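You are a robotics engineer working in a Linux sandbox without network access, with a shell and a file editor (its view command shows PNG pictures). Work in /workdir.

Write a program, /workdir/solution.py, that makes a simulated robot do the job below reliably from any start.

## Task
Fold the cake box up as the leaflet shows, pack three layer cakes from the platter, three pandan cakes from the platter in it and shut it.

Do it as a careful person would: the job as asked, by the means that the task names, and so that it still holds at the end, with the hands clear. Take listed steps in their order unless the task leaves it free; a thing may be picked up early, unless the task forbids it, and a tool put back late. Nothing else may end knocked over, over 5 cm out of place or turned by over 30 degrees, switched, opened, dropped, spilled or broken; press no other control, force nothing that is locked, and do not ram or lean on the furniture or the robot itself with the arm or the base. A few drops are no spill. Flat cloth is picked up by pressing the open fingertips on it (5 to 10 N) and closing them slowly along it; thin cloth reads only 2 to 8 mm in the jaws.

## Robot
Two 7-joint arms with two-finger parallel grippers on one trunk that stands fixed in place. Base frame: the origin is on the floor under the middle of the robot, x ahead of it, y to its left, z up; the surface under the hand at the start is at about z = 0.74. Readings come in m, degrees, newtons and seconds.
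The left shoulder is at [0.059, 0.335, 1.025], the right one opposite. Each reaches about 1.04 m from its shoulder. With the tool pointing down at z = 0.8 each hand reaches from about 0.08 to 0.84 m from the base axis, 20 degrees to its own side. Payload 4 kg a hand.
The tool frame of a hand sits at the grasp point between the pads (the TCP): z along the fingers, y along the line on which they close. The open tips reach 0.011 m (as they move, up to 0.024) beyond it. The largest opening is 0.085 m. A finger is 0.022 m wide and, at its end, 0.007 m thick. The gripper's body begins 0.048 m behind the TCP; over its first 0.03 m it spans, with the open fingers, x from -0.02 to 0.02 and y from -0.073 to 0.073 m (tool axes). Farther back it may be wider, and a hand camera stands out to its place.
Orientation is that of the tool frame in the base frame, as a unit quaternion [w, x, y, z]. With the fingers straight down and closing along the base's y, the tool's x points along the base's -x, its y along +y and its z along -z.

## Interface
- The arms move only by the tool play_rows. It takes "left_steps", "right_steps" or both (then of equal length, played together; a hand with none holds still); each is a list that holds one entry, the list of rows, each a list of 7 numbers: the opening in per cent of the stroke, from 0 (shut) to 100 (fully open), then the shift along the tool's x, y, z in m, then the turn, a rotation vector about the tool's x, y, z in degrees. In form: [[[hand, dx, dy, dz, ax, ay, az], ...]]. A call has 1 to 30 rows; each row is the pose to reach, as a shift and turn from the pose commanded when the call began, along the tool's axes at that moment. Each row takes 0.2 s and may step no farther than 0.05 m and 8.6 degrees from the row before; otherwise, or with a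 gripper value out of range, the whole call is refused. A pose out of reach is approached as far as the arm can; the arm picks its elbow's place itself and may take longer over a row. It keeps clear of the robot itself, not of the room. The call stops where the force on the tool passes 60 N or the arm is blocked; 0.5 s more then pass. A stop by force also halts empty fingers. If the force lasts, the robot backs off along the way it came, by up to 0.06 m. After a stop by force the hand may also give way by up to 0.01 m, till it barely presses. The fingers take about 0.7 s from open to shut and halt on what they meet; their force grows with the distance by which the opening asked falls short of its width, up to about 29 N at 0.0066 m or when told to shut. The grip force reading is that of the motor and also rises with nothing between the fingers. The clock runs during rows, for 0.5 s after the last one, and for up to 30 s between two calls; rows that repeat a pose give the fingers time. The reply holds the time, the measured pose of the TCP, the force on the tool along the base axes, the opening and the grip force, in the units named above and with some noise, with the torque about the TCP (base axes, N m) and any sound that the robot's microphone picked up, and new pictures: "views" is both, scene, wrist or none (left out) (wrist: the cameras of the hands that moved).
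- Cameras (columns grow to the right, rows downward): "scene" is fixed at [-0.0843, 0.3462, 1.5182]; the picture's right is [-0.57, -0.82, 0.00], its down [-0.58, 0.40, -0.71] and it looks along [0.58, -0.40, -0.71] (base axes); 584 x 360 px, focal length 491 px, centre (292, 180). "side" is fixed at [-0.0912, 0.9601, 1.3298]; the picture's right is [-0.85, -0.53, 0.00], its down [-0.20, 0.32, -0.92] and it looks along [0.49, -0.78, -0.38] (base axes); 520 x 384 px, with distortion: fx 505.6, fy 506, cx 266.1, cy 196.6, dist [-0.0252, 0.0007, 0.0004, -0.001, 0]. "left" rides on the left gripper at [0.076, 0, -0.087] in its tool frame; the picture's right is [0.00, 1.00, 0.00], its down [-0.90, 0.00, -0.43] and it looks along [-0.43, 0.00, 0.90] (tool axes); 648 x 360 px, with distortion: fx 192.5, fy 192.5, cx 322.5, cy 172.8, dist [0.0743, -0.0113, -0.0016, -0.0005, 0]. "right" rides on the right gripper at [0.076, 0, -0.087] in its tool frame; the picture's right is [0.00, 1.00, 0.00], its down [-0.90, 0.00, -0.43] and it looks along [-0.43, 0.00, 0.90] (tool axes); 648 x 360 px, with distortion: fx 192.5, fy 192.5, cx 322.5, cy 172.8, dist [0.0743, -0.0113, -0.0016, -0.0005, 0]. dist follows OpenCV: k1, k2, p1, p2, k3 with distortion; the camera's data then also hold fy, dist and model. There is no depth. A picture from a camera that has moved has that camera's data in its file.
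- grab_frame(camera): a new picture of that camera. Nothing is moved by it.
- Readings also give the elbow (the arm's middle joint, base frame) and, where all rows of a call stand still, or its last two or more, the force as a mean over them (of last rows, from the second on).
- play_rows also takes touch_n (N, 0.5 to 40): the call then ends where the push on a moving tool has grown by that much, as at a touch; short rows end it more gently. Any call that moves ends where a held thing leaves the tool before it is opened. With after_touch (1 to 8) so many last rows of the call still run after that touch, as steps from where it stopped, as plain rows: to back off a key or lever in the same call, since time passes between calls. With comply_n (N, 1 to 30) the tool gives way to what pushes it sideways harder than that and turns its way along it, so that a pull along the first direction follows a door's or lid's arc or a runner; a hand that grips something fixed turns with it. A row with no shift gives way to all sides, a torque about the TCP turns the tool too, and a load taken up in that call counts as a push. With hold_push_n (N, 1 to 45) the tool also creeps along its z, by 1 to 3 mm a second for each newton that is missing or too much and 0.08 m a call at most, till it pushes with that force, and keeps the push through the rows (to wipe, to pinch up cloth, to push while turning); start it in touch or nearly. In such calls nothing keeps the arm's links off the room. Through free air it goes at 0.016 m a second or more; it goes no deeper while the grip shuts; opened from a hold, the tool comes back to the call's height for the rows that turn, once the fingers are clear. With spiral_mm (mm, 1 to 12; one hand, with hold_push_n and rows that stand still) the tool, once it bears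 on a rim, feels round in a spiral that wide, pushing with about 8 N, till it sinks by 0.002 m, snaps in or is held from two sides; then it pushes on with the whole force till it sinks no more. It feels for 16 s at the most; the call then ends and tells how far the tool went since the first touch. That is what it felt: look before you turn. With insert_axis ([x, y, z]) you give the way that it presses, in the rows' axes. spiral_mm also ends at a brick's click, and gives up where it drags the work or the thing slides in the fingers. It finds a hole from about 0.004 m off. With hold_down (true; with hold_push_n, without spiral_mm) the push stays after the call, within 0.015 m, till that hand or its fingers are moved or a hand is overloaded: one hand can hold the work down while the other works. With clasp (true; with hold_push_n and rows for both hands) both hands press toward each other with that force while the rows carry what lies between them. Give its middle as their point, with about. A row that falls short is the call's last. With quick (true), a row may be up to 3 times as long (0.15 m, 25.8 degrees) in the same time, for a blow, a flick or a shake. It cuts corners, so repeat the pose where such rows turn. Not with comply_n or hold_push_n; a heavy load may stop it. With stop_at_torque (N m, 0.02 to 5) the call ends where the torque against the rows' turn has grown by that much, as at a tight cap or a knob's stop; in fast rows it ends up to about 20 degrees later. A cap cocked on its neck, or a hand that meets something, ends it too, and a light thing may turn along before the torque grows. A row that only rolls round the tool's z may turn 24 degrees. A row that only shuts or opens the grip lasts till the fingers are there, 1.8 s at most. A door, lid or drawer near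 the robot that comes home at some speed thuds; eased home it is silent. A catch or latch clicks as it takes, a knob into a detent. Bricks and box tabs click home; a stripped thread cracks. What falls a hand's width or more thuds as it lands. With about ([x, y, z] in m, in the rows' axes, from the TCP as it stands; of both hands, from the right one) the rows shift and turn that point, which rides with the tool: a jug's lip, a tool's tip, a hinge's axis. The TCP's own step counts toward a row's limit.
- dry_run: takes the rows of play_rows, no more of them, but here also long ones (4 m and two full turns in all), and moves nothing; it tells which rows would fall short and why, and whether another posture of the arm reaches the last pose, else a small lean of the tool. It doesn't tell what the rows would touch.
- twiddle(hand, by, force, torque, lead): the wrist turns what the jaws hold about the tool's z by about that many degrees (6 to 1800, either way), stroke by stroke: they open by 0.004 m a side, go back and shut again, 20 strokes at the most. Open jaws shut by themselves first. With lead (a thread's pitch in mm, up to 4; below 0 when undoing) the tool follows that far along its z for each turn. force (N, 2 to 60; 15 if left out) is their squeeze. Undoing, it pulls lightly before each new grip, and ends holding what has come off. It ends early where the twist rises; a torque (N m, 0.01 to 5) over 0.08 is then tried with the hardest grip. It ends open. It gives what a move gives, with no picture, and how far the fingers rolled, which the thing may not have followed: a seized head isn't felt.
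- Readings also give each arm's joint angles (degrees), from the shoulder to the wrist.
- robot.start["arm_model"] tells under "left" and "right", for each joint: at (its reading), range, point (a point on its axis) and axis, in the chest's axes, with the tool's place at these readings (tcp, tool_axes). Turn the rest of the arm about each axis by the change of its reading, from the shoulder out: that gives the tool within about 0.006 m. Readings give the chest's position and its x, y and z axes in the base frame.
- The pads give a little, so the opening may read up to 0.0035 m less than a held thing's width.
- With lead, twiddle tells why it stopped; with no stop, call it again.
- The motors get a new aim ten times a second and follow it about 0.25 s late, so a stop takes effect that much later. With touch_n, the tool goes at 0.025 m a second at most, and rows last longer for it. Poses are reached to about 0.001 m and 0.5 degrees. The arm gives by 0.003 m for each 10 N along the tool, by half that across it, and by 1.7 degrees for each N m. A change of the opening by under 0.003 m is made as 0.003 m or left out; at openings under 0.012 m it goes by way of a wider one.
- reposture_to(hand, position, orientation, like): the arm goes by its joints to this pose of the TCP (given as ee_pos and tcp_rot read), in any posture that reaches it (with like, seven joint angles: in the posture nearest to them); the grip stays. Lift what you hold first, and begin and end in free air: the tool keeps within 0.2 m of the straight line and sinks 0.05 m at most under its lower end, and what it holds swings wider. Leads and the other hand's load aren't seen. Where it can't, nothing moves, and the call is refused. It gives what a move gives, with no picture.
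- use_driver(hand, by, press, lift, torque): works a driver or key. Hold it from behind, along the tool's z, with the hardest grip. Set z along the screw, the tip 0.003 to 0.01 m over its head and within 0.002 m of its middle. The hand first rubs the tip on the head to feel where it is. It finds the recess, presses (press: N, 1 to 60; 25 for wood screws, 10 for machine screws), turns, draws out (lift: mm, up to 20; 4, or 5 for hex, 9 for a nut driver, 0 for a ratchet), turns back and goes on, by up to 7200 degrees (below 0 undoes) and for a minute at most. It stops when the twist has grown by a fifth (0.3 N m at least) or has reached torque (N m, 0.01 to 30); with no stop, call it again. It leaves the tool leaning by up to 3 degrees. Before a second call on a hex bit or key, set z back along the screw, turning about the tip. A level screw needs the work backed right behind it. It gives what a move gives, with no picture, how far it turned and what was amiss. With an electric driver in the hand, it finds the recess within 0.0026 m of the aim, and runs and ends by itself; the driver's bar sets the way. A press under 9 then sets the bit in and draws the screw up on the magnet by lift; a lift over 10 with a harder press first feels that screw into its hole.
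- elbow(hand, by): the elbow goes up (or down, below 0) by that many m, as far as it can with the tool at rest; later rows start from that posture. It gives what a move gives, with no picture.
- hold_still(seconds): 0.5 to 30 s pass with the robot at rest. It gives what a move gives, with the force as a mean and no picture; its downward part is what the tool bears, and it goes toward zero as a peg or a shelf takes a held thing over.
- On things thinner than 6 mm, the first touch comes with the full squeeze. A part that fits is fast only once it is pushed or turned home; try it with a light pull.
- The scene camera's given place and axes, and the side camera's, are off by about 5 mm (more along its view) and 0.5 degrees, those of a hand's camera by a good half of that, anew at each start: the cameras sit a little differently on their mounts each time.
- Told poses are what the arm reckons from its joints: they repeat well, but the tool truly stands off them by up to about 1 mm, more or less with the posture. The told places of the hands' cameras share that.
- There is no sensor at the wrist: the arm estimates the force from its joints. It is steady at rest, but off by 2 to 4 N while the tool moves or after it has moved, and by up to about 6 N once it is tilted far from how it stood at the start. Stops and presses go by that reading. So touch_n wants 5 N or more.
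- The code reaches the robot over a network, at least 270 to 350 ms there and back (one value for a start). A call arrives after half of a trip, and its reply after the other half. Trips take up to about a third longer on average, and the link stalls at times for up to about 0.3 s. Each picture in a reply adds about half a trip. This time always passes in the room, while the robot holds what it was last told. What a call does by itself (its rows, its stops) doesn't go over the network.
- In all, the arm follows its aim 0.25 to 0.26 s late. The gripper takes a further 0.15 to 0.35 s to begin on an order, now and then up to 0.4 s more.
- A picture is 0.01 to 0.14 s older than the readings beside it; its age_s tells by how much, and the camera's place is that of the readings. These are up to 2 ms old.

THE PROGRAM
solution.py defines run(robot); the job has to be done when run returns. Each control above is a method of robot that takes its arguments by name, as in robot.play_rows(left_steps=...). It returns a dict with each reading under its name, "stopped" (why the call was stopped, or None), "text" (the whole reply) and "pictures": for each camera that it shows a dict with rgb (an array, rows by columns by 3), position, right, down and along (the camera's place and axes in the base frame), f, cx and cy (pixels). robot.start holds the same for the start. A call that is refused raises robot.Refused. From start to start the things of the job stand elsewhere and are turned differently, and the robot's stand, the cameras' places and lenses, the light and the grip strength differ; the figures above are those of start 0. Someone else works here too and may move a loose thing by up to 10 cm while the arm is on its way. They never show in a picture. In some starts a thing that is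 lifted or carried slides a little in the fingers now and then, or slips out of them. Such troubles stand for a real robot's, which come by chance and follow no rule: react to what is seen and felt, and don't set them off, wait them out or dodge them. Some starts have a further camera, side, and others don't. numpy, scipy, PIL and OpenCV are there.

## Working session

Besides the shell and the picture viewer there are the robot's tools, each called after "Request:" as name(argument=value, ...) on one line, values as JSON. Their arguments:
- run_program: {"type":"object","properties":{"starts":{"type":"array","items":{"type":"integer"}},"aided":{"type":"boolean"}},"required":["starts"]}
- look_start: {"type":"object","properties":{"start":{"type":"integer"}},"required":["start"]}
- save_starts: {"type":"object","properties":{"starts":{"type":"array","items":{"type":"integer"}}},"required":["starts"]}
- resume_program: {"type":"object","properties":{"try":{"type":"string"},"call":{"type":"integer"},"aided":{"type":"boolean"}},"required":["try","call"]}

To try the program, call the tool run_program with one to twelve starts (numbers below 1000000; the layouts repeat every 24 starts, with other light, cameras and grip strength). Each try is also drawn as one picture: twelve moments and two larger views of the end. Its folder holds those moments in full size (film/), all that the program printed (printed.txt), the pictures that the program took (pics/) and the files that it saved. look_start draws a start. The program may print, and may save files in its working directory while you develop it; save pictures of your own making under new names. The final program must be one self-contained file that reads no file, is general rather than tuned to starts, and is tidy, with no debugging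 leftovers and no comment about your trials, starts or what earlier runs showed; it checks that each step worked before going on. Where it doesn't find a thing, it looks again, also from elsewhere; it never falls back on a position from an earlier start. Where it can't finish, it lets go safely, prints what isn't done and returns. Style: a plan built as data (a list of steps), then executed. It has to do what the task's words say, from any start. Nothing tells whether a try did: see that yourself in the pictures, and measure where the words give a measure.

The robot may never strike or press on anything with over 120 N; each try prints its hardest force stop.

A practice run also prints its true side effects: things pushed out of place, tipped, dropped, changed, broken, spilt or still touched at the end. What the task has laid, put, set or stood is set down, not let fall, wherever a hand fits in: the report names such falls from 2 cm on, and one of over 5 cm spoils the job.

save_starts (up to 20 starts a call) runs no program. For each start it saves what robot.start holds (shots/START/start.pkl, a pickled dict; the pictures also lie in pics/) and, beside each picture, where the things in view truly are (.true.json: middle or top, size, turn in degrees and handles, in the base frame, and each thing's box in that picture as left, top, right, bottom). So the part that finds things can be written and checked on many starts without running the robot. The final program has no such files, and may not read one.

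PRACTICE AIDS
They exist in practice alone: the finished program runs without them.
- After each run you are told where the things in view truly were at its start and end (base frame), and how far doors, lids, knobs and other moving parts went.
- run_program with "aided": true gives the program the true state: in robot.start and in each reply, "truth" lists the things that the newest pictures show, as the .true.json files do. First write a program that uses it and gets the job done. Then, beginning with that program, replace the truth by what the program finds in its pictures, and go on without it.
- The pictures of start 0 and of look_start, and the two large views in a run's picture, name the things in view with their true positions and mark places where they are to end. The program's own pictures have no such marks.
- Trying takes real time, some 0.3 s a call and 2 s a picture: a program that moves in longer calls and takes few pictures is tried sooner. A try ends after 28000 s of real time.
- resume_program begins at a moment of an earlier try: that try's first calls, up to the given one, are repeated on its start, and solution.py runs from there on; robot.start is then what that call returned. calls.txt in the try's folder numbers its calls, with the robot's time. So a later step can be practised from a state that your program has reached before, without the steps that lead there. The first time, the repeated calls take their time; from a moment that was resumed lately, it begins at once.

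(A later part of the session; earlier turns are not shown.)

```bash
cd /workdir; ls; ls src; wc -l src/*.py; cat src/a_base.py
```

```text
e1.py
e_sq.py
fit.py
geo.py
kin.py
lay.py
ld.py
lg.sh
lib0.py
lib1.py
lib1_048.py
mk.sh
mock.py
mock2.py
pics
rect.py
runs
shots
sm.py
solution.py
src
st.py
st_038.py
st_043.py
st_048.py
start0
v
a_base.py
b_truth.py
c_steps.py
d_plan.py
z_dev.py
  285 src/a_base.py
   34 src/b_truth.py
  336 src/c_steps.py
  174 src/d_plan.py
   55 src/z_dev.py
  884 total
"""Fold the cake box, pack three layer cakes and three pandan cakes into it and shut it.

Poses on the box are given in its own frame, in mm: the origin lies on the table under the middle of
the floor, x points to the right side wall, y to the lid and z up.
"""
import re
from collections import namedtuple
from functools import partial

import cv2
import numpy as np
from scipy.spatial.transform import Rotation

HANDS = ('left', 'right')
TABLE = 0.74
STROKE = 85.0


class Trouble(Exception):
    """A step could not be carried through."""


# ---------------------------------------------------------------- geometry

def cos(degrees):
    return np.cos(np.radians(degrees))


def sin(degrees):
    return np.sin(np.radians(degrees))


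def wrap(degrees, period=360):
    return (degrees + period / 2) % period - period / 2


def unit(v):
    v = np.asarray(v, float)
    return v / np.linalg.norm(v)


def turn(axis, degrees):
    return Rotation.from_rotvec(unit(axis) * degrees, degrees=True).as_matrix()


def tool_axes(lean, cam):
    """Tool pointing down, its body leaning by (x, y) degrees and its camera on the side cam."""
    z = -unit([*np.tan(np.radians(lean)), 1])
    x = np.array([*cam, 0.0])
    x = unit(x - z * (x @ z))
    return np.stack([x, np.cross(z, x), z], 1)


def tip_reach(width):
    """How far the fingertips reach beyond the TCP (m) at this opening (mm)."""
    return np.sqrt(0.05715 ** 2 - (width / 2000 - 0.0049) ** 2) - 0.0326 + 0.0006 * width / STROKE


Pose = namedtuple('Pose', 'p R width push', defaults=(None,))
Cake = namedtuple('Cake', 'kind at foot')


class Frame:
    """A place and heading on the table."""

    def __init__(self, x, y, yaw):
        self.x, self.y, self.yaw = x, y, yaw
        self.origin = np.array([x, y, TABLE])
        self.R = turn((0, 0, 1), yaw)

    def point(self, mm):
        return self.origin + np.asarray(mm, float) @ self.R.T / 1000

    def local(self, point):
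        return (np.asarray(point) - self.origin) @ self.R * 1000

    def off(self, other):
        """Distance (mm) and turn (degrees) to another frame."""
        return np.linalg.norm(self.origin - other.origin) * 1000, abs(wrap(self.yaw - other.yaw))

    def pose(self, point, lean=(0, 0), cam=(1, 0), width=0, spot=(0, 0), push=None):
        """Pose that puts the spot (tool x, y) of the fingertips on point and pushes there (N)."""
        R = self.R @ tool_axes(lean, cam)
        p = self.point(point) - R @ [spot[0] / 1000, spot[1] / 1000, tip_reach(width)]
        return Pose(p, R, width, None if push is None else self.R @ np.asarray(push, float))

    def poke(self, point, toward, lean, cam, push=None):
        """Pose that puts the corner of the shut fingers that is foremost along toward on point."""
        corners = np.array([(a * u, b * v, w) for u, v, w in ((11, 7, 0), (8, 13.5, -5.5))
                            for a in (1, -1) for b in (1, -1)]) @ tool_axes(lean, cam).T
        reach = corners @ np.asarray(toward, float)
        corner = corners[reach > reach.max() - 0.3].mean(0)
        return self.pose(np.asarray(point) - corner, lean, cam, push=push)


def raised(pose, mm):
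    return Pose(pose.p + [0, 0, mm / 1000], pose.R, pose.width)


# ---------------------------------------------------------------- arms

JOINT_STIFFNESS = np.array([940.0] * 4 + [350.0] * 3)
GREATEST_OFFSET, GREATEST_HOLD_OFFSET = 0.028, 0.036
TWIST_MIDDLE = {'left': -90, 'right': 60}
EASY_POSTURE = {'left': [0, 22, -28, 84, 10, 78, 150], 'right': [-8, 22, -35, 84, 12, 80, 148]}
SHOULDER = {'left': np.array([0.059, 0.335, 1.025]), 'right': np.array([0.059, -0.335, 1.025])}


def stretch(hand, pose):
    """Distance from the shoulder to the wrist; the arm spans 0.26 to 0.72 m."""
    return np.linalg.norm(pose.p - 0.31 * pose.R[:, 2] - SHOULDER[hand])


def swing_twist(hand, R):
    """An orientation as its lean and its turn about the vertical, within the wrist's range."""
    axis = np.cross([0, 0, 1], -R[:, 2])
    size = np.linalg.norm(axis)
    swing = axis / max(size, 1e-9) * np.degrees(np.arctan2(size, -R[2, 2]))
    x = Rotation.from_rotvec(-swing, degrees=True).apply(R[:, 0])
    twist = np.degrees(np.arctan2(x[1], x[0]))
    return np.array([swing[0], swing[1], TWIST_MIDDLE[hand] + wrap(twist - TWIST_MIDDLE[hand])])


def from_swing_twist(a):
    swing = Rotation.from_rotvec([a[0], a[1], 0], degrees=True).as_matrix()
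    return swing @ turn((0, 0, 1), a[2]) @ np.diag([1.0, -1, -1])


def hand_balls(pose):
    """Balls (centres, radii) that cover a gripper, its camera and the wrist."""
    half, tip = pose.width / 2, tip_reach(pose.width) * 1000
    balls = [(0, 0, -85, 38), (0, 0, -125, 42), (0, 0, -170, 47), (0, 0, -220, 47), (0, 0, -270, 50),
             (0, 0, -310, 60), (-46, 0, -88, 24), (78, 0, -95, 27)]
    for s in (1, -1):
        balls += [(0, s * (half + 5), tip - 9, 11), (0, s * (half + 5), tip - 27, 11),
                  (0, s * (half + 18), tip - 48, 17), (0, s * (50 + half / 5), -62, 17)]
    balls = np.array(balls) / 1000
    return pose.p + balls[:, :3] @ pose.R.T, balls[:, 3]


def hand_gap(left, right):
    (a, ra), (b, rb) = hand_balls(left), hand_balls(right)
    return (np.linalg.norm(a[:, None] - b[None], axis=2) - ra[:, None] - rb[None]).min()


class Arms:
    """Moves the hands through poses in the base frame."""

    def __init__(self, robot):
        self.robot = robot
        self.reply = robot.start
        self.model = robot.start['arm_model']
        self.aim = {h: self.measured(h) for h in HANDS}
        self.clicks = 0

    def measured(self, hand):
        w, x, y, z = self.reply[hand + '_tcp_rot']
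        return Pose(np.array(self.reply[hand + '_ee_pos'], float), Rotation.from_quat([x, y, z, w]).as_matrix(),
                    min(self.reply[hand + '_width'] * 1000, STROKE))

    def tip(self, hand):
        pose = self.measured(hand)
        return pose.p + pose.R[:, 2] * tip_reach(pose.width)

    def force(self, hand):
        return np.array(self.reply[hand + '_wrist_force'], float)

    def give(self, hand, force, R):
        """Shift and turn by which the arm yields when its fingertips exert this force."""
        model = self.model[hand]
        change = np.radians(np.array(self.reply[hand + '_joint angles']) - model['at'])
        Q, t, points, axes = np.eye(3), np.zeros(3), [], []
        for axis, point, angle in zip(np.array(model['axis']), np.array(model['point']), change):
            points.append(Q @ point + t)
            axes.append(Q @ axis)
            step = Rotation.from_rotvec(axis * angle).as_matrix()
            t, Q = t + Q @ (point - step @ point), Q @ step
        J = np.vstack([np.cross(axes, Q @ model['tcp'] + t - np.array(points)).T, np.array(axes).T])
        yielded = J @ (J.T @ np.r_[force, np.cross(R[:, 2] * 0.02, force)] / JOINT_STIFFNESS)
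        yielded[:3] += R[:, 2] * (R[:, 2] @ force) * 0.0003
        return yielded

    def command(self, hand, pose):
        """The pose to ask for, so that the arm stands at pose while it exerts pose.push."""
        if pose.push is None:
            return pose
        d = self.give(hand, pose.push, pose.R)
        d *= min(1, GREATEST_OFFSET / max(np.linalg.norm(d[:3]), 1e-9))
        return Pose(pose.p + d[:3], Rotation.from_rotvec(d[3:]).as_matrix() @ pose.R, pose.width)

    def path(self, ways, step, spin):
        """Both hands' poses row by row, along their lists of waypoints."""
        at, rows = dict(self.aim), []
        for k in range(max(map(len, ways.values()))):
            to = {h: way[min(k, len(way) - 1)] for h, way in ways.items()}
            ends = {h: (swing_twist(h, at[h].R), swing_twist(h, to[h].R)) for h in to}
            count = max(max(np.linalg.norm(to[h].p - at[h].p) * 1000 / step,
                            (np.linalg.norm((b - a)[:2]) + abs(b - a)[2]) / spin) for h, (a, b) in ends.items())
            count = max(1, int(np.ceil(count - 1e-6)))
            for s in np.arange(1, count + 1) / count:
                rows.append({**at, **{h: Pose(at[h].p + (to[h].p - at[h].p) * s, from_swing_twist(a + (b - a) * s),
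                                              to[h].width) for h, (a, b) in ends.items()}})
            at.update(to)
        return rows

    def rows(self, hand, poses):
        aim = self.aim[hand]
        return [[[float(v) for v in (pose.width / STROKE * 100, *(aim.R.T @ (pose.p - aim.p)),
                                     *Rotation.from_matrix(aim.R.T @ pose.R).as_rotvec(degrees=True))]
                 for pose in poses]]

    def go(self, step=45, spin=8, feel=False, **ways):
        """Move one hand or both through waypoints, by at most step (mm) and spin (degrees) a row.

        With feel, the move is one that should meet nothing, and it ends at a touch.
        """
        ways = {h: [self.command(h, w) for w in (way if isinstance(way, list) else [way])] for h, way in ways.items()}
        rows = self.path(ways, step, spin)
        if min(hand_gap(**row) for row in rows) < min(0, hand_gap(**self.aim)) - 0.005:
            raise Trouble('the hands would touch')
        while rows:
            count = 1
            while count < min(30, len(rows)) and all(np.trace(self.aim[h].R.T @ rows[count][h].R) > -0.7 for h in ways):
                count += 1
            steps = {h + '_steps': self.rows(h, [row[h] for row in rows[:count]]) for h in ways}
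            self.reply = self.robot.play_rows(**steps, **({'touch_n': 12} if feel else {}))
            self.clicks += str(self.reply.get('heard')).count('click')
            self.aim.update(rows[count - 1])
            why = self.reply['stopped']
            if why:
                for h in HANDS:
                    self.aim[h] = self.measured(h)._replace(width=self.aim[h].width)
                if 'left the tool' not in why:
                    raise Trouble(why)
                row = re.search(r'row (\d+)', why)
                rest = rows[(int(row.group(1)) if row else count) - 1:]
                rows, count = self.path({h: [r[h] for r in rest] for h in HANDS}, step, spin), 0
                ways = dict.fromkeys(HANDS)
            rows = rows[count:]
        for h in ways:
            if np.linalg.norm(self.measured(h).p - self.aim[h].p) > GREATEST_OFFSET + 0.008:
                self.settle(h)
                raise Trouble(f'the {h} hand fell short')

    def travel(self, **goals):
        """Go through free air, one hand after the other where they would come close otherwise."""
        routes = [{h: [goal] for h, goal in goals.items()}]
        routes += [{h: [goal if h == first else self.aim[h], goal] for h, goal in goals.items()} for first in goals]
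        gaps = [min(min(hand_gap(**row) for row in self.path(route, 45, 8)), 0.02) for route in routes]
        self.go(**routes[int(np.argmax(gaps))])

    def bear(self, hand, force, rise=0, keep=False):
        """Push with force under the robot's own force control, rising by so many mm meanwhile."""
        aim = self.aim[hand]
        shift = self.give(hand, force, aim.R)[:3]
        share = min(1, GREATEST_HOLD_OFFSET / np.linalg.norm(shift))
        force, shift = force * share, shift * share
        poses = [aim] * 7 + [raised(aim, mm) for mm in np.arange(2, rise + 1, 2)]
        self.reply = self.robot.play_rows(**{hand + '_steps': self.rows(hand, poses)}, hold_down=keep,
                                          hold_push_n=float(force @ unit(shift)),
                                          insert_axis=[float(v) for v in aim.R.T @ unit(shift)])
        self.aim[hand] = aim._replace(p=self.measured(hand).p + shift)
        if self.reply['stopped']:
            self.settle(hand)
            raise Trouble(self.reply['stopped'])

    def settle(self, hand):
        """Take the place where an unloaded hand stands as its aim."""
        self.aim[hand] = self.aim[hand]._replace(p=self.measured(hand).p)

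    def unwind(self, hand, pose):
        """Go to a pose in free air, in the posture from which the arm reaches all of the work."""
        x, y, z, w = Rotation.from_matrix(pose.R).as_quat()
        try:
            self.reply = self.robot.reposture_to(hand=hand, position=[float(v) for v in pose.p],
                                                 orientation=[float(v) for v in (w, x, y, z)], like=EASY_POSTURE[hand])
        except self.robot.Refused as refusal:
            raise Trouble(str(refusal))
        self.aim[hand] = self.measured(hand)

    def tidy_elbows(self):
        """Raise an elbow that has swung out toward the room."""
        for hand in HANDS:
            if abs(self.reply[hand + '_elbow'][1]) > 0.5 and self.reply[hand + '_elbow'][2] < 1.36:
                self.reply = self.robot.elbow(hand=hand, by=0.3)
```

```bash
cd /workdir; cat src/c_steps.py
```

```text
# ---------------------------------------------------------------- working on the box

FLAT_PLACE = (0.435, -0.16)
NEAR_WING_X, LID_WORK_X = 0.478, 0.44
CARRYING_HEIGHT = 74
CAKE_SIZE = {'layer': (42, 30), 'pandan': (40, 40)}

Seat = namedtuple('Seat', 'kind x y turn')
SEATS = [Seat('layer', -52, 2, 0), Seat('layer', 0, 2, 0), Seat('layer', 52, 2, 0),
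         Seat('pandan', -31, 44, 90), Seat('pandan', 31, 44, 90), Seat('pandan', 0, -39, 90)]

Edge = namedtuple('Edge', 'panel hinge out length hand cam force hold fold_hold fold_to')
RIGHT_SIDE = Edge('right side', (91.5, -20), (1, 0), 49, 'left', (1, 0), 19, (0, -20), (-40, -20), 165)
LEFT_SIDE = Edge('left side', (-91.5, -20), (-1, 0), 49, 'right', (-1, 0), 19, (5, -20), (45, -20), 165)
INNER_WALL = Edge('inner wall', (0, -129), (0, -1), 49, 'left', (0, 1), 15, (0, 15), None, None)
FRONT_WALL = Edge('front wall', (0, -76.5), (0, -1), 57.5, 'left', (0, 1), 18, (0, 15), None, None)
RIGHT_WING = Edge('right wing', (87.3, 201), (1, 0), 41.2, 'right', (-1, 0), 18, (-22, 182), (-66, 168), 172)
LEFT_WING = Edge('left wing', (-87.3, 201), (-1, 0), 41.2, 'right', (-1, 0), 18, (12, 182), (50, 172), 172)
FLAP = Edge('flap', (0, 268), (0, 1), 39, 'right', (0, 1), 23, (0, 160), (0, 155), 130)


def other(hand):
    return HANDS[1 - HANDS.index(hand)]


def holding(box, hand, at, z=3, force=0, along=(0, 0), lean=28):
    """Shut fingers that press the card on the table, the hand leaning toward its own arm."""
    end = 1 if hand == 'right' else -1
    short = max(0, stretch(hand, box.pose((*at, 3), (0, end * lean))) - 0.705) * 1000
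    tilt = np.clip((short - 24) / 3, 0, 16), end * (lean + min(short / 4, 6))
    return box.poke((*at, z), (0, 0, -1), tilt, (0, 1), (*along, -force))


def pinching(box, z, width, x=0):
    """The left hand astride the finished front wall."""
    return box.pose((x, -73, z), (x / 4, 0), (1, 0), width)


def slide_blank(job, attempt):
    """Drag the flat blank under both hands to where both arms can work on it."""
    arms, goal = job.arms, job.flat_place()

    def fingers(box, z, force=0):
        return dict(left=box.pose((0, -105, z), (0, -12), (1, 0), push=(0, 0, -force)),
                    right=box.pose((0, 160, z), (0, 12), (-1, 0), push=(0, 0, -force)))
    box = job.approach(lambda box: fingers(box, 35))
    arms.go(**fingers(box, 10))
    arms.go(step=4, **fingers(box, 4, 10))
    arms.go(step=20, spin=4, **fingers(goal, 4, 10))
    arms.go(**fingers(goal, 30))
    job.box = goal


def edge_pose(box, edge, reach, z, force=0, down=0, lean=0):
    """The flank of the open fingers at reach from a panel's crease, pushing toward it."""
    out = np.array(edge.out, float)
    return box.pose((*(edge.hinge + out * reach), z), out * lean, edge.cam, 38, (-11 * np.sign(out @ edge.cam), 0),
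                    (*(-out * force), -down))


def edge_arc(box, edge, angle, force, below):
    """The same, on the free edge of a panel that stands at angle."""
    return edge_pose(box, edge, edge.length * cos(angle) - force / 20, edge.length * sin(angle) - below, force)


def raise_edge(edge, job, attempt):
    """Start the fold of a flat panel: one hand holds the blank, the other pushes the cut edge up."""
    arms, hand, holder = job.arms, edge.hand, other(edge.hand)
    length, force = edge.length, edge.force + 3 * attempt
    box = job.approach(lambda box: {hand: edge_pose(box, edge, length + 8, 65), holder: holding(box, holder, edge.hold, 65)})
    arms.go(feel=True, **{hand: edge_pose(box, edge, length + 8, 10), holder: holding(box, holder, edge.hold, 10)})
    arms.go(step=4, **{hand: edge_pose(box, edge, length + 8, -1), holder: holding(box, holder, edge.hold)})
    grip = arms.tip(holder)
    arms.go(step=5, **{holder: holding(box, holder, edge.hold, force=20)})
    arms.bear(holder, np.array([0, 0, -42.0]), keep=True)

    def moved():
        return Frame(*(box.origin + arms.tip(holder) - grip)[:2], box.yaw)
    arms.go(step=4, **{hand: [edge_pose(moved(), edge, length, -1), edge_arc(moved(), edge, 0, force, 1)]})
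    arms.bear(hand, box.R @ [*(-force * np.array(edge.out)), 0], rise=18)
    arms.go(step=5, **{hand: [edge_arc(moved(), edge, 15, 4, 1), edge_pose(moved(), edge, length + 10, 10)]})
    arms.settle(hand)
    at = moved()
    arms.go(step=4, **{hand: [edge_pose(at, edge, length + 10, -1), edge_pose(at, edge, length, -1),
                              edge_arc(at, edge, 8, force - 2, 6), edge_arc(at, edge, 25, force - 2, 6),
                              edge_arc(at, edge, 40, force * 0.6, 7), edge_arc(at, edge, 55, force * 0.45, 8)]})
    arms.go(step=10, **{hand: edge_pose(at, edge, length + 6, 25)})
    job.box = moved()
    arms.go(step=10, **{holder: holding(job.box, holder, edge.hold, 15)})
    arms.settle(holder)


def fold_edge(edge, job, attempt):
    """Fold a raised panel far over, so that it springs back to about a right angle."""
    arms, hand, holder = job.arms, edge.hand, other(edge.hand)
    box = job.approach(lambda box: {hand: edge_pose(box, edge, edge.length + 6, 65),
                                    holder: holding(box, holder, edge.fold_hold, 65)})
    radius = edge.length - 10

    def hold(force=0):
        return holding(box, holder, edge.fold_hold, force=28, along=np.array(edge.out) * force)

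    def over(angle, down=0):
        return edge_pose(box, edge, radius * cos(angle) + 1.5 * sin(angle), 1.5 + radius * sin(angle) - 1.5 * cos(angle),
                         6 * sin(angle), down, np.clip((angle - 90) / 3, 0, 12) * (angle < 145))
    arms.go(feel=True, **{hand: edge_pose(box, edge, edge.length + 6, 10), holder: holding(box, holder, edge.fold_hold, 10)})
    arms.go(step=5, **{hand: edge_arc(box, edge, 20, 0, 10), holder: hold()})
    arms.go(step=6, **{hand: [edge_arc(box, edge, 40, 6, 10), edge_arc(box, edge, 55, 8, 10), edge_arc(box, edge, 75, 6, 10),
                              over(90), over(105), over(118), over(min(edge.fold_to, 135))], holder: hold(3)})
    if edge.fold_to > 135:
        arms.go(step=5, **{hand: [over(150), over(162)] + [over(edge.fold_to, 14)] * 3, holder: hold()})
    arms.go(step=12, **{hand: [over(a) for a in (150, 120, 100) if a < edge.fold_to]
                        + [edge_pose(box, edge, 22, edge.length - 8)]})
    arms.go(step=10, **{holder: holding(box, holder, edge.fold_hold, 10)})


def floor_hold(box, hand, z=7.4, force=0):
    """Both open fingers on the floor, the hand leaning toward its own arm."""
    end = 1 if hand == 'right' else -1
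    return box.pose((0, end * 23, z), (0, end * 25), (0, 1), 60, push=(0, 0, -force))


def fold_ear(side, end, job, attempt):
    """Sweep an ear round with one finger, then squeeze it flat against its side wall."""
    arms, hand = job.arms, 'right' if end > 0 else 'left'
    holder = other(hand)

    def finger(box, x, y, z, width):
        return box.pose((side * (x + width / 2), end * y, z), (-side * np.clip((x - 105) / 5, 0, 7), end * 15), (0, -end), width)

    def sweeping(angle):
        normal = np.array([cos(angle), sin(angle)])
        x, y = np.array([94 - 36 * sin(angle), 73 + 36 * cos(angle)]) + normal * (1.5 + np.abs(normal) @ [6, 10])
        return finger(box, x + 6, y - 4, 20, np.clip(angle * 0.8, 0, 55))
    box = job.approach(lambda box: {hand: finger(box, 143, 78, 68, 0), holder: floor_hold(box, holder, 75)})
    arms.go(feel=True, **{hand: finger(box, 143, 78, 20, 0), holder: floor_hold(box, holder, 15)})
    arms.go(step=4, **{holder: floor_hold(box, holder, force=24)})
    arms.go(step=8, **{hand: [sweeping(a) for a in (-40, -20, 0, 20, 40, 60, 80, 100, 120, 135)]})
    arms.go(step=8, **{hand: [finger(box, 70, 38, 20, 35)] * 2 + [finger(box, 75, 36, 20, 22)] * 2
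                       + [finger(box, 80, 36, 20, 13)] * 3})
    arms.go(step=12, **{hand: [finger(box, 72, 36, 20, 24)] * 2 + [finger(box, 60, 36, 20, 36)] * 2
                        + [finger(box, 44, 36, 20, 50)] * 3 + [finger(box, 44, 40, 45, 50), finger(box, 50, 50, 75, 55)]})
    arms.go(step=8, **{holder: floor_hold(box, holder, 15)})


def roll_front(job, attempt):
    """Crease the wall top by laying the inner wall over flat on the front wall."""
    arms = job.arms

    def behind(box, y, z, force=0):
        return box.poke((55, y, z), (0, 1, 0), (6, -16), (1, 0), (0, force, 0))

    def rolling(angle, radius, force):
        normal = np.array([0, sin(angle), cos(angle)])
        spot = np.array([55, -125.5, 1.5]) + 7 * np.array([0, -cos(angle * 0.4), sin(angle * 0.4)]) \
            + radius * np.array([0, -cos(angle), sin(angle)]) - 1.5 * normal
        return box.poke(spot, normal, (6, -16), (1, 0), normal * force)

    def wall_hold(box, z=3, force=0):
        return holding(box, 'right', (-5, -92), z, force, lean=12)
    box = job.approach(lambda box: dict(left=behind(box, -186, 65), right=wall_hold(box, 65)))
    arms.go(feel=True, left=behind(box, -186, 10), right=wall_hold(box, 10))
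    arms.go(step=5, right=wall_hold(box, force=30))
    arms.go(step=6, left=[behind(box, -168, 12, 4), behind(box, -160, 20, 7), rolling(70, 30, 7), rolling(85, 32, 6),
                          rolling(100, 32, 6)])
    arms.go(step=12, left=behind(box, -165, 30))
    arms.go(step=20, right=[wall_hold(box, 10), wall_hold(box, 60), floor_hold(box, 'right', 60), floor_hold(box, 'right', 15)])
    arms.go(step=5, right=floor_hold(box, 'right', force=30))
    arms.go(step=6, left=[rolling(85, 36, 3), rolling(105, 32, 6), rolling(125, 29, 6), rolling(145, 27, 7),
                          rolling(165, 26, 8)] + [rolling(184, 26, 16)] * 3)
    arms.go(step=12, left=[rolling(150, 30, 0), rolling(110, 34, 0), behind(box, -150, 35)])
    arms.go(step=8, right=floor_hold(box, 'right', 15))


def lock_front(job, attempt):
    """Turn the inner wall down between the jaws and press its tabs into their slots."""
    arms = job.arms

    def jaws(box, y, z, width, lean=0, force=0):
        return box.pose((40, y, z), (12, -lean), (1, 0), width, (0, width / 2), (0, force, 0))

    def top(z, force=0, lean=3):
        return box.pose((-60, -71, z), (-18, lean), (0, 1), push=(0, 0, -force))

    def hold(box, z, force=0):
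        return box.pose((-15, 32, z), (-8, 22), (0, 1), push=(0, 0, -force))

    def behind(box, angle, back=0, force=0):
        return jaws(box, -78 - 56 * cos(angle) - back, max(8, 56 * sin(angle) - 8 - max(0, angle - 40) / 2), 85, 0, force)

    def astride(width):
        return [jaws(box, -73.5 - width / 2, 20, width)] * 4
    start = min(job.angles['front wall'], 60)
    box = job.approach(lambda box: dict(left=raised(behind(box, start, 13), 70), right=hold(box, 70)))
    arms.go(feel=True, left=behind(box, start, 13), right=hold(box, 15))
    arms.go(step=5, right=hold(box, 8, 30))
    arms.go(step=6, left=[behind(box, a, 0, 4) for a in np.linspace(start, 65, 4)]
            + [jaws(box, -88, 38, 75, 10, 3), jaws(box, -79, 41, 72, 28, 4)])
    arms.go(left=[jaws(box, -79, 41, w, 28, 4) for w in (66, 60, 54, 48, 44, 44)])
    arms.go(step=4, spin=4, left=[jaws(box, -79, 38, 42, 14, 4), jaws(box, -79, 34, 40, 0, 4), jaws(box, -79, 29, 35, 0, 4),
                                  jaws(box, -79, 24, 29, 0, 4), jaws(box, -79, 21, 23, 0, 3), jaws(box, -78.5, 20, 18, 0, 2)])
    arms.go(left=[jaws(box, -76, 20, 10)] * 2 + astride(0))
    arms.go(step=25, right=[hold(box, 15), hold(box, 75), top(75), top(64)])
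    arms.clicks = 0
    arms.go(step=5, right=top(55, 38))
    for width in (13, 0, 13, 0, 13):
        if arms.clicks < 2 or width:
            arms.go(left=astride(width))
        if arms.clicks >= 2 and width:
            break
    arms.go(step=5, spin=4, right=[top(56, 5), top(54, 10, 16)] + [top(50, 42, 16)] * 3)
    arms.go(left=astride(36))
    arms.go(step=10, right=top(65, 0, 16))


def slide_tray(x, job, attempt):
    """Carry the tray along the table by its front wall, to x and up to the platter."""
    arms, goal = job.arms, job.tray_place(x)
    box = job.approach(lambda box: dict(left=pinching(box, 70, 45)))
    job.pinch(pinching(box, 22, 45))
    arms.go(step=15, spin=3, left=pinching(goal, 22, 0))
    arms.go(left=[pinching(goal, 22, 36)] * 4)
    job.box = goal


def lid_point(wall, lid, along, flap=0, down=0):
    """A point (y, z) on the outside of the lid or its flap, and the outward normal there."""
    slope = wall + lid
    normal = np.array([sin(slope + flap), -cos(slope + flap)])
    point = np.array([76.5 + 48.8 * cos(wall) + along * cos(slope) + down * cos(slope + flap),
                      1.5 + 48.8 * sin(wall) + along * sin(slope) + down * sin(slope + flap)])
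    return point + 1.5 * normal, normal


def lift_lid(job, attempt):
    """Tip the tray so that a finger gets under the lid, and fold the back wall up."""
    arms = job.arms

    def tipped(angle, width=0):
        pose, Q, pivot = pinching(box, 22, width, 30), turn(box.R[:, 0], angle), box.point((0, -78, 0))
        return Pose(pivot + Q @ (pose.p - pivot), Q @ pose.R, width)

    def under(box, wall, lid, lean, force=0, back=0):
        end, normal = lid_point(wall, lid, 144.2)
        way = np.array([sin(lean), cos(lean)] if wall + lid + lean < 90 else [cos(wall + lid), sin(wall + lid)])
        y, z = end - 16 * way
        return box.pose((-30, y + back, z), (0, lean), (0, 1), 0, (-11, 0), (0, *(-force * normal)))
    box = job.approach(lambda box: dict(left=pinching(box, 70, 45, 30), right=raised(under(box, 11, 0, 35, back=40), 50)))
    job.pinch(pinching(box, 22, 45, 30))
    arms.go(spin=3, left=tipped(14), right=under(box, 11, 0, 35, back=40))
    arms.go(step=15, right=under(box, 11, 0, 35))
    arms.go(spin=3, left=tipped(0))
    arms.go(step=15, right=[under(box, *a, 1.5) for a in ((20, 2, 35), (30, 4, 35), (42, 6, 35), (55, 8, 35), (68, 10, 28),
                                                          (80, 12, 20), (90, 14, 14))])
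    arms.go(step=20, right=[under(box, *a) for a in ((75, 10, 20), (60, 8, 25), (45, 5, 25), (30, 0, 25))]
            + [under(box, 30, 0, 20, back=45), raised(under(box, 30, 0, 10, back=45), 110)])
    arms.go(left=[pinching(box, 22, 36, 30)] * 4)


def cake_grip(at, z, width):
    """The left hand over a place, its jaws closing along the place's y."""
    return at.pose((0, 0, z), width=width)


def grip_place(cake, others):
    """The cake's place, turned so that the wrist is at ease and the fingers have room."""
    at, width = cake.at, CAKE_SIZE[cake.kind][1]
    ease = np.degrees(np.arctan2(at.y - SHOULDER['left'][1], at.x - SHOULDER['left'][0])) - 80
    places = [Frame(at.x, at.y, ease + wrap(at.yaw + a - ease, 180)) for a in range(0, 180, 180 if cake.kind == 'layer' else 15)]

    def room(place):
        fingers = place.point([(x, s * (width / 2 + y), 0) for x in (-11, 0, 11) for y in (7, 20) for s in (1, -1)])
        return min(8, np.linalg.norm(fingers[:, None, :2] - others[None, :, :2], axis=2).min() * 1000)
    return max(places, key=lambda place: room(place) - abs(place.yaw - ease) / 100)


def pack_cake(seat, job, attempt):
    """Take a cake with a light grip and set it down at its seat in the box."""
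    arms, width = job.arms, CAKE_SIZE[seat.kind][1]
    cake = job.loose_cake(seat.kind)
    for _ in range(4):
        at = grip_place(cake, job.obstacles(cake))
        arms.travel(left=cake_grip(at, 100, width + 14))
        arms.go(left=cake_grip(at, 62 if job.in_box(cake) else 45, width + 14))
        before, cake = cake, job.cake_near(cake)
        if cake.at.off(before.at)[0] < 8:
            break
    at, z, grip = grip_place(cake, job.obstacles(cake)), cake.foot + 9, width - 4 - attempt / 2
    arms.go(left=cake_grip(at, 62 if job.in_box(cake) else 45, width + 14))
    arms.go(feel=True, left=cake_grip(at, z, width + 14))
    arms.go(left=[cake_grip(at, z, grip)] * 3)
    arms.go(step=20, left=cake_grip(at, CARRYING_HEIGHT, grip))
    job.check_grip()
    goal = Frame(*job.box.point((seat.x, seat.y, 0))[:2], job.box.yaw + seat.turn)
    arms.go(step=35, left=cake_grip(goal, CARRYING_HEIGHT, grip))
    job.check_grip()
    job.check_box(['left'])
    arms.go(step=15, left=cake_grip(goal, 12.5, grip))
    arms.go(left=[cake_grip(goal, 12.5, width + 5)] * 3)
    arms.go(step=20, left=cake_grip(goal, CARRYING_HEIGHT, width + 5))


def shut_lid(job, attempt):
    """One hand swings the lid over, the other backs the tray and then tucks the flap in."""
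    arms = job.arms

    def backing(box, y, z, lean=40):
        return box.pose((0, y, z), (0, -lean), (0, 1), 60, (11, 0))

    def swinging(box, wall, lid, along, lean, back=0):
        (y, z), normal = lid_point(wall, lid, along)
        return box.poke((0, y + back, z), (0, *-normal), (0, lean), (-1, 0), (0, *(-1.5 * normal)))

    def pressing(slope, lean, width=60, down=2, forward=0):
        return box.pose((0, 21, 52 + 55.5 * np.tan(np.radians(slope))), (0, lean), (-1, 0), width, (0, -width / 2),
                        (0, -forward, -down))

    def tucking(slope, flap, down=26, force=6, out=0):
        point, normal = lid_point(88, 92 - slope, 142.7, flap, down)
        return box.pose((0, *(point + normal * out)), (0, -10), (0, 1), 60, (11, 0), (0, *(-normal * force)))
    box = job.approach(lambda box: dict(left=backing(box, -100, 90), right=raised(swinging(box, 30, 0, 134, 25, 45), 110)))
    arms.go(step=25, left=[backing(box, -100, 42), backing(box, -79, 42)],
            right=[swinging(box, 30, 0, 134, 25, 45), swinging(box, 30, 0, 134, 28, 10)])
    arms.go(step=12, right=[swinging(box, *a) for a in ((36, 0, 134, 30), (50, 4, 133, 30), (65, 9, 131, 28), (80, 12, 126, 25),
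                                                        (89, 16, 118, 22), (90, 30, 104, 20), (90, 42, 90, 20),
                                                        (90, 54, 76, 20), (90, 65, 62, 20))])
    arms.go(right=[pressing(25, 20, w) for w in (0, 13, 26, 38, 50, 60, 60)])
    arms.go(step=20, right=pressing(25, 35), left=[backing(box, -100, 50), backing(box, -100, 95, 25), tucking(25, 75, 26, 0, 15)])
    arms.go(step=5, left=tucking(25, 75, 26, 0))
    course = ((24, 85, 26), (22, 95, 26), (20, 104, 26), (16, 103, 26), (13, 100, 24))
    arms.go(step=4, left=[tucking(*a) for a in course], right=[pressing(a[0], 35, down=3, forward=4) for a in course])
    arms.go(step=5, left=backing(box, -90, 62, 10), right=pressing(8, 35, down=4))
    arms.go(step=4, right=[pressing(1, 35, down=6 + 4 * attempt)] * 2)
    arms.go(step=15, right=pressing(12, 35, down=0))
```

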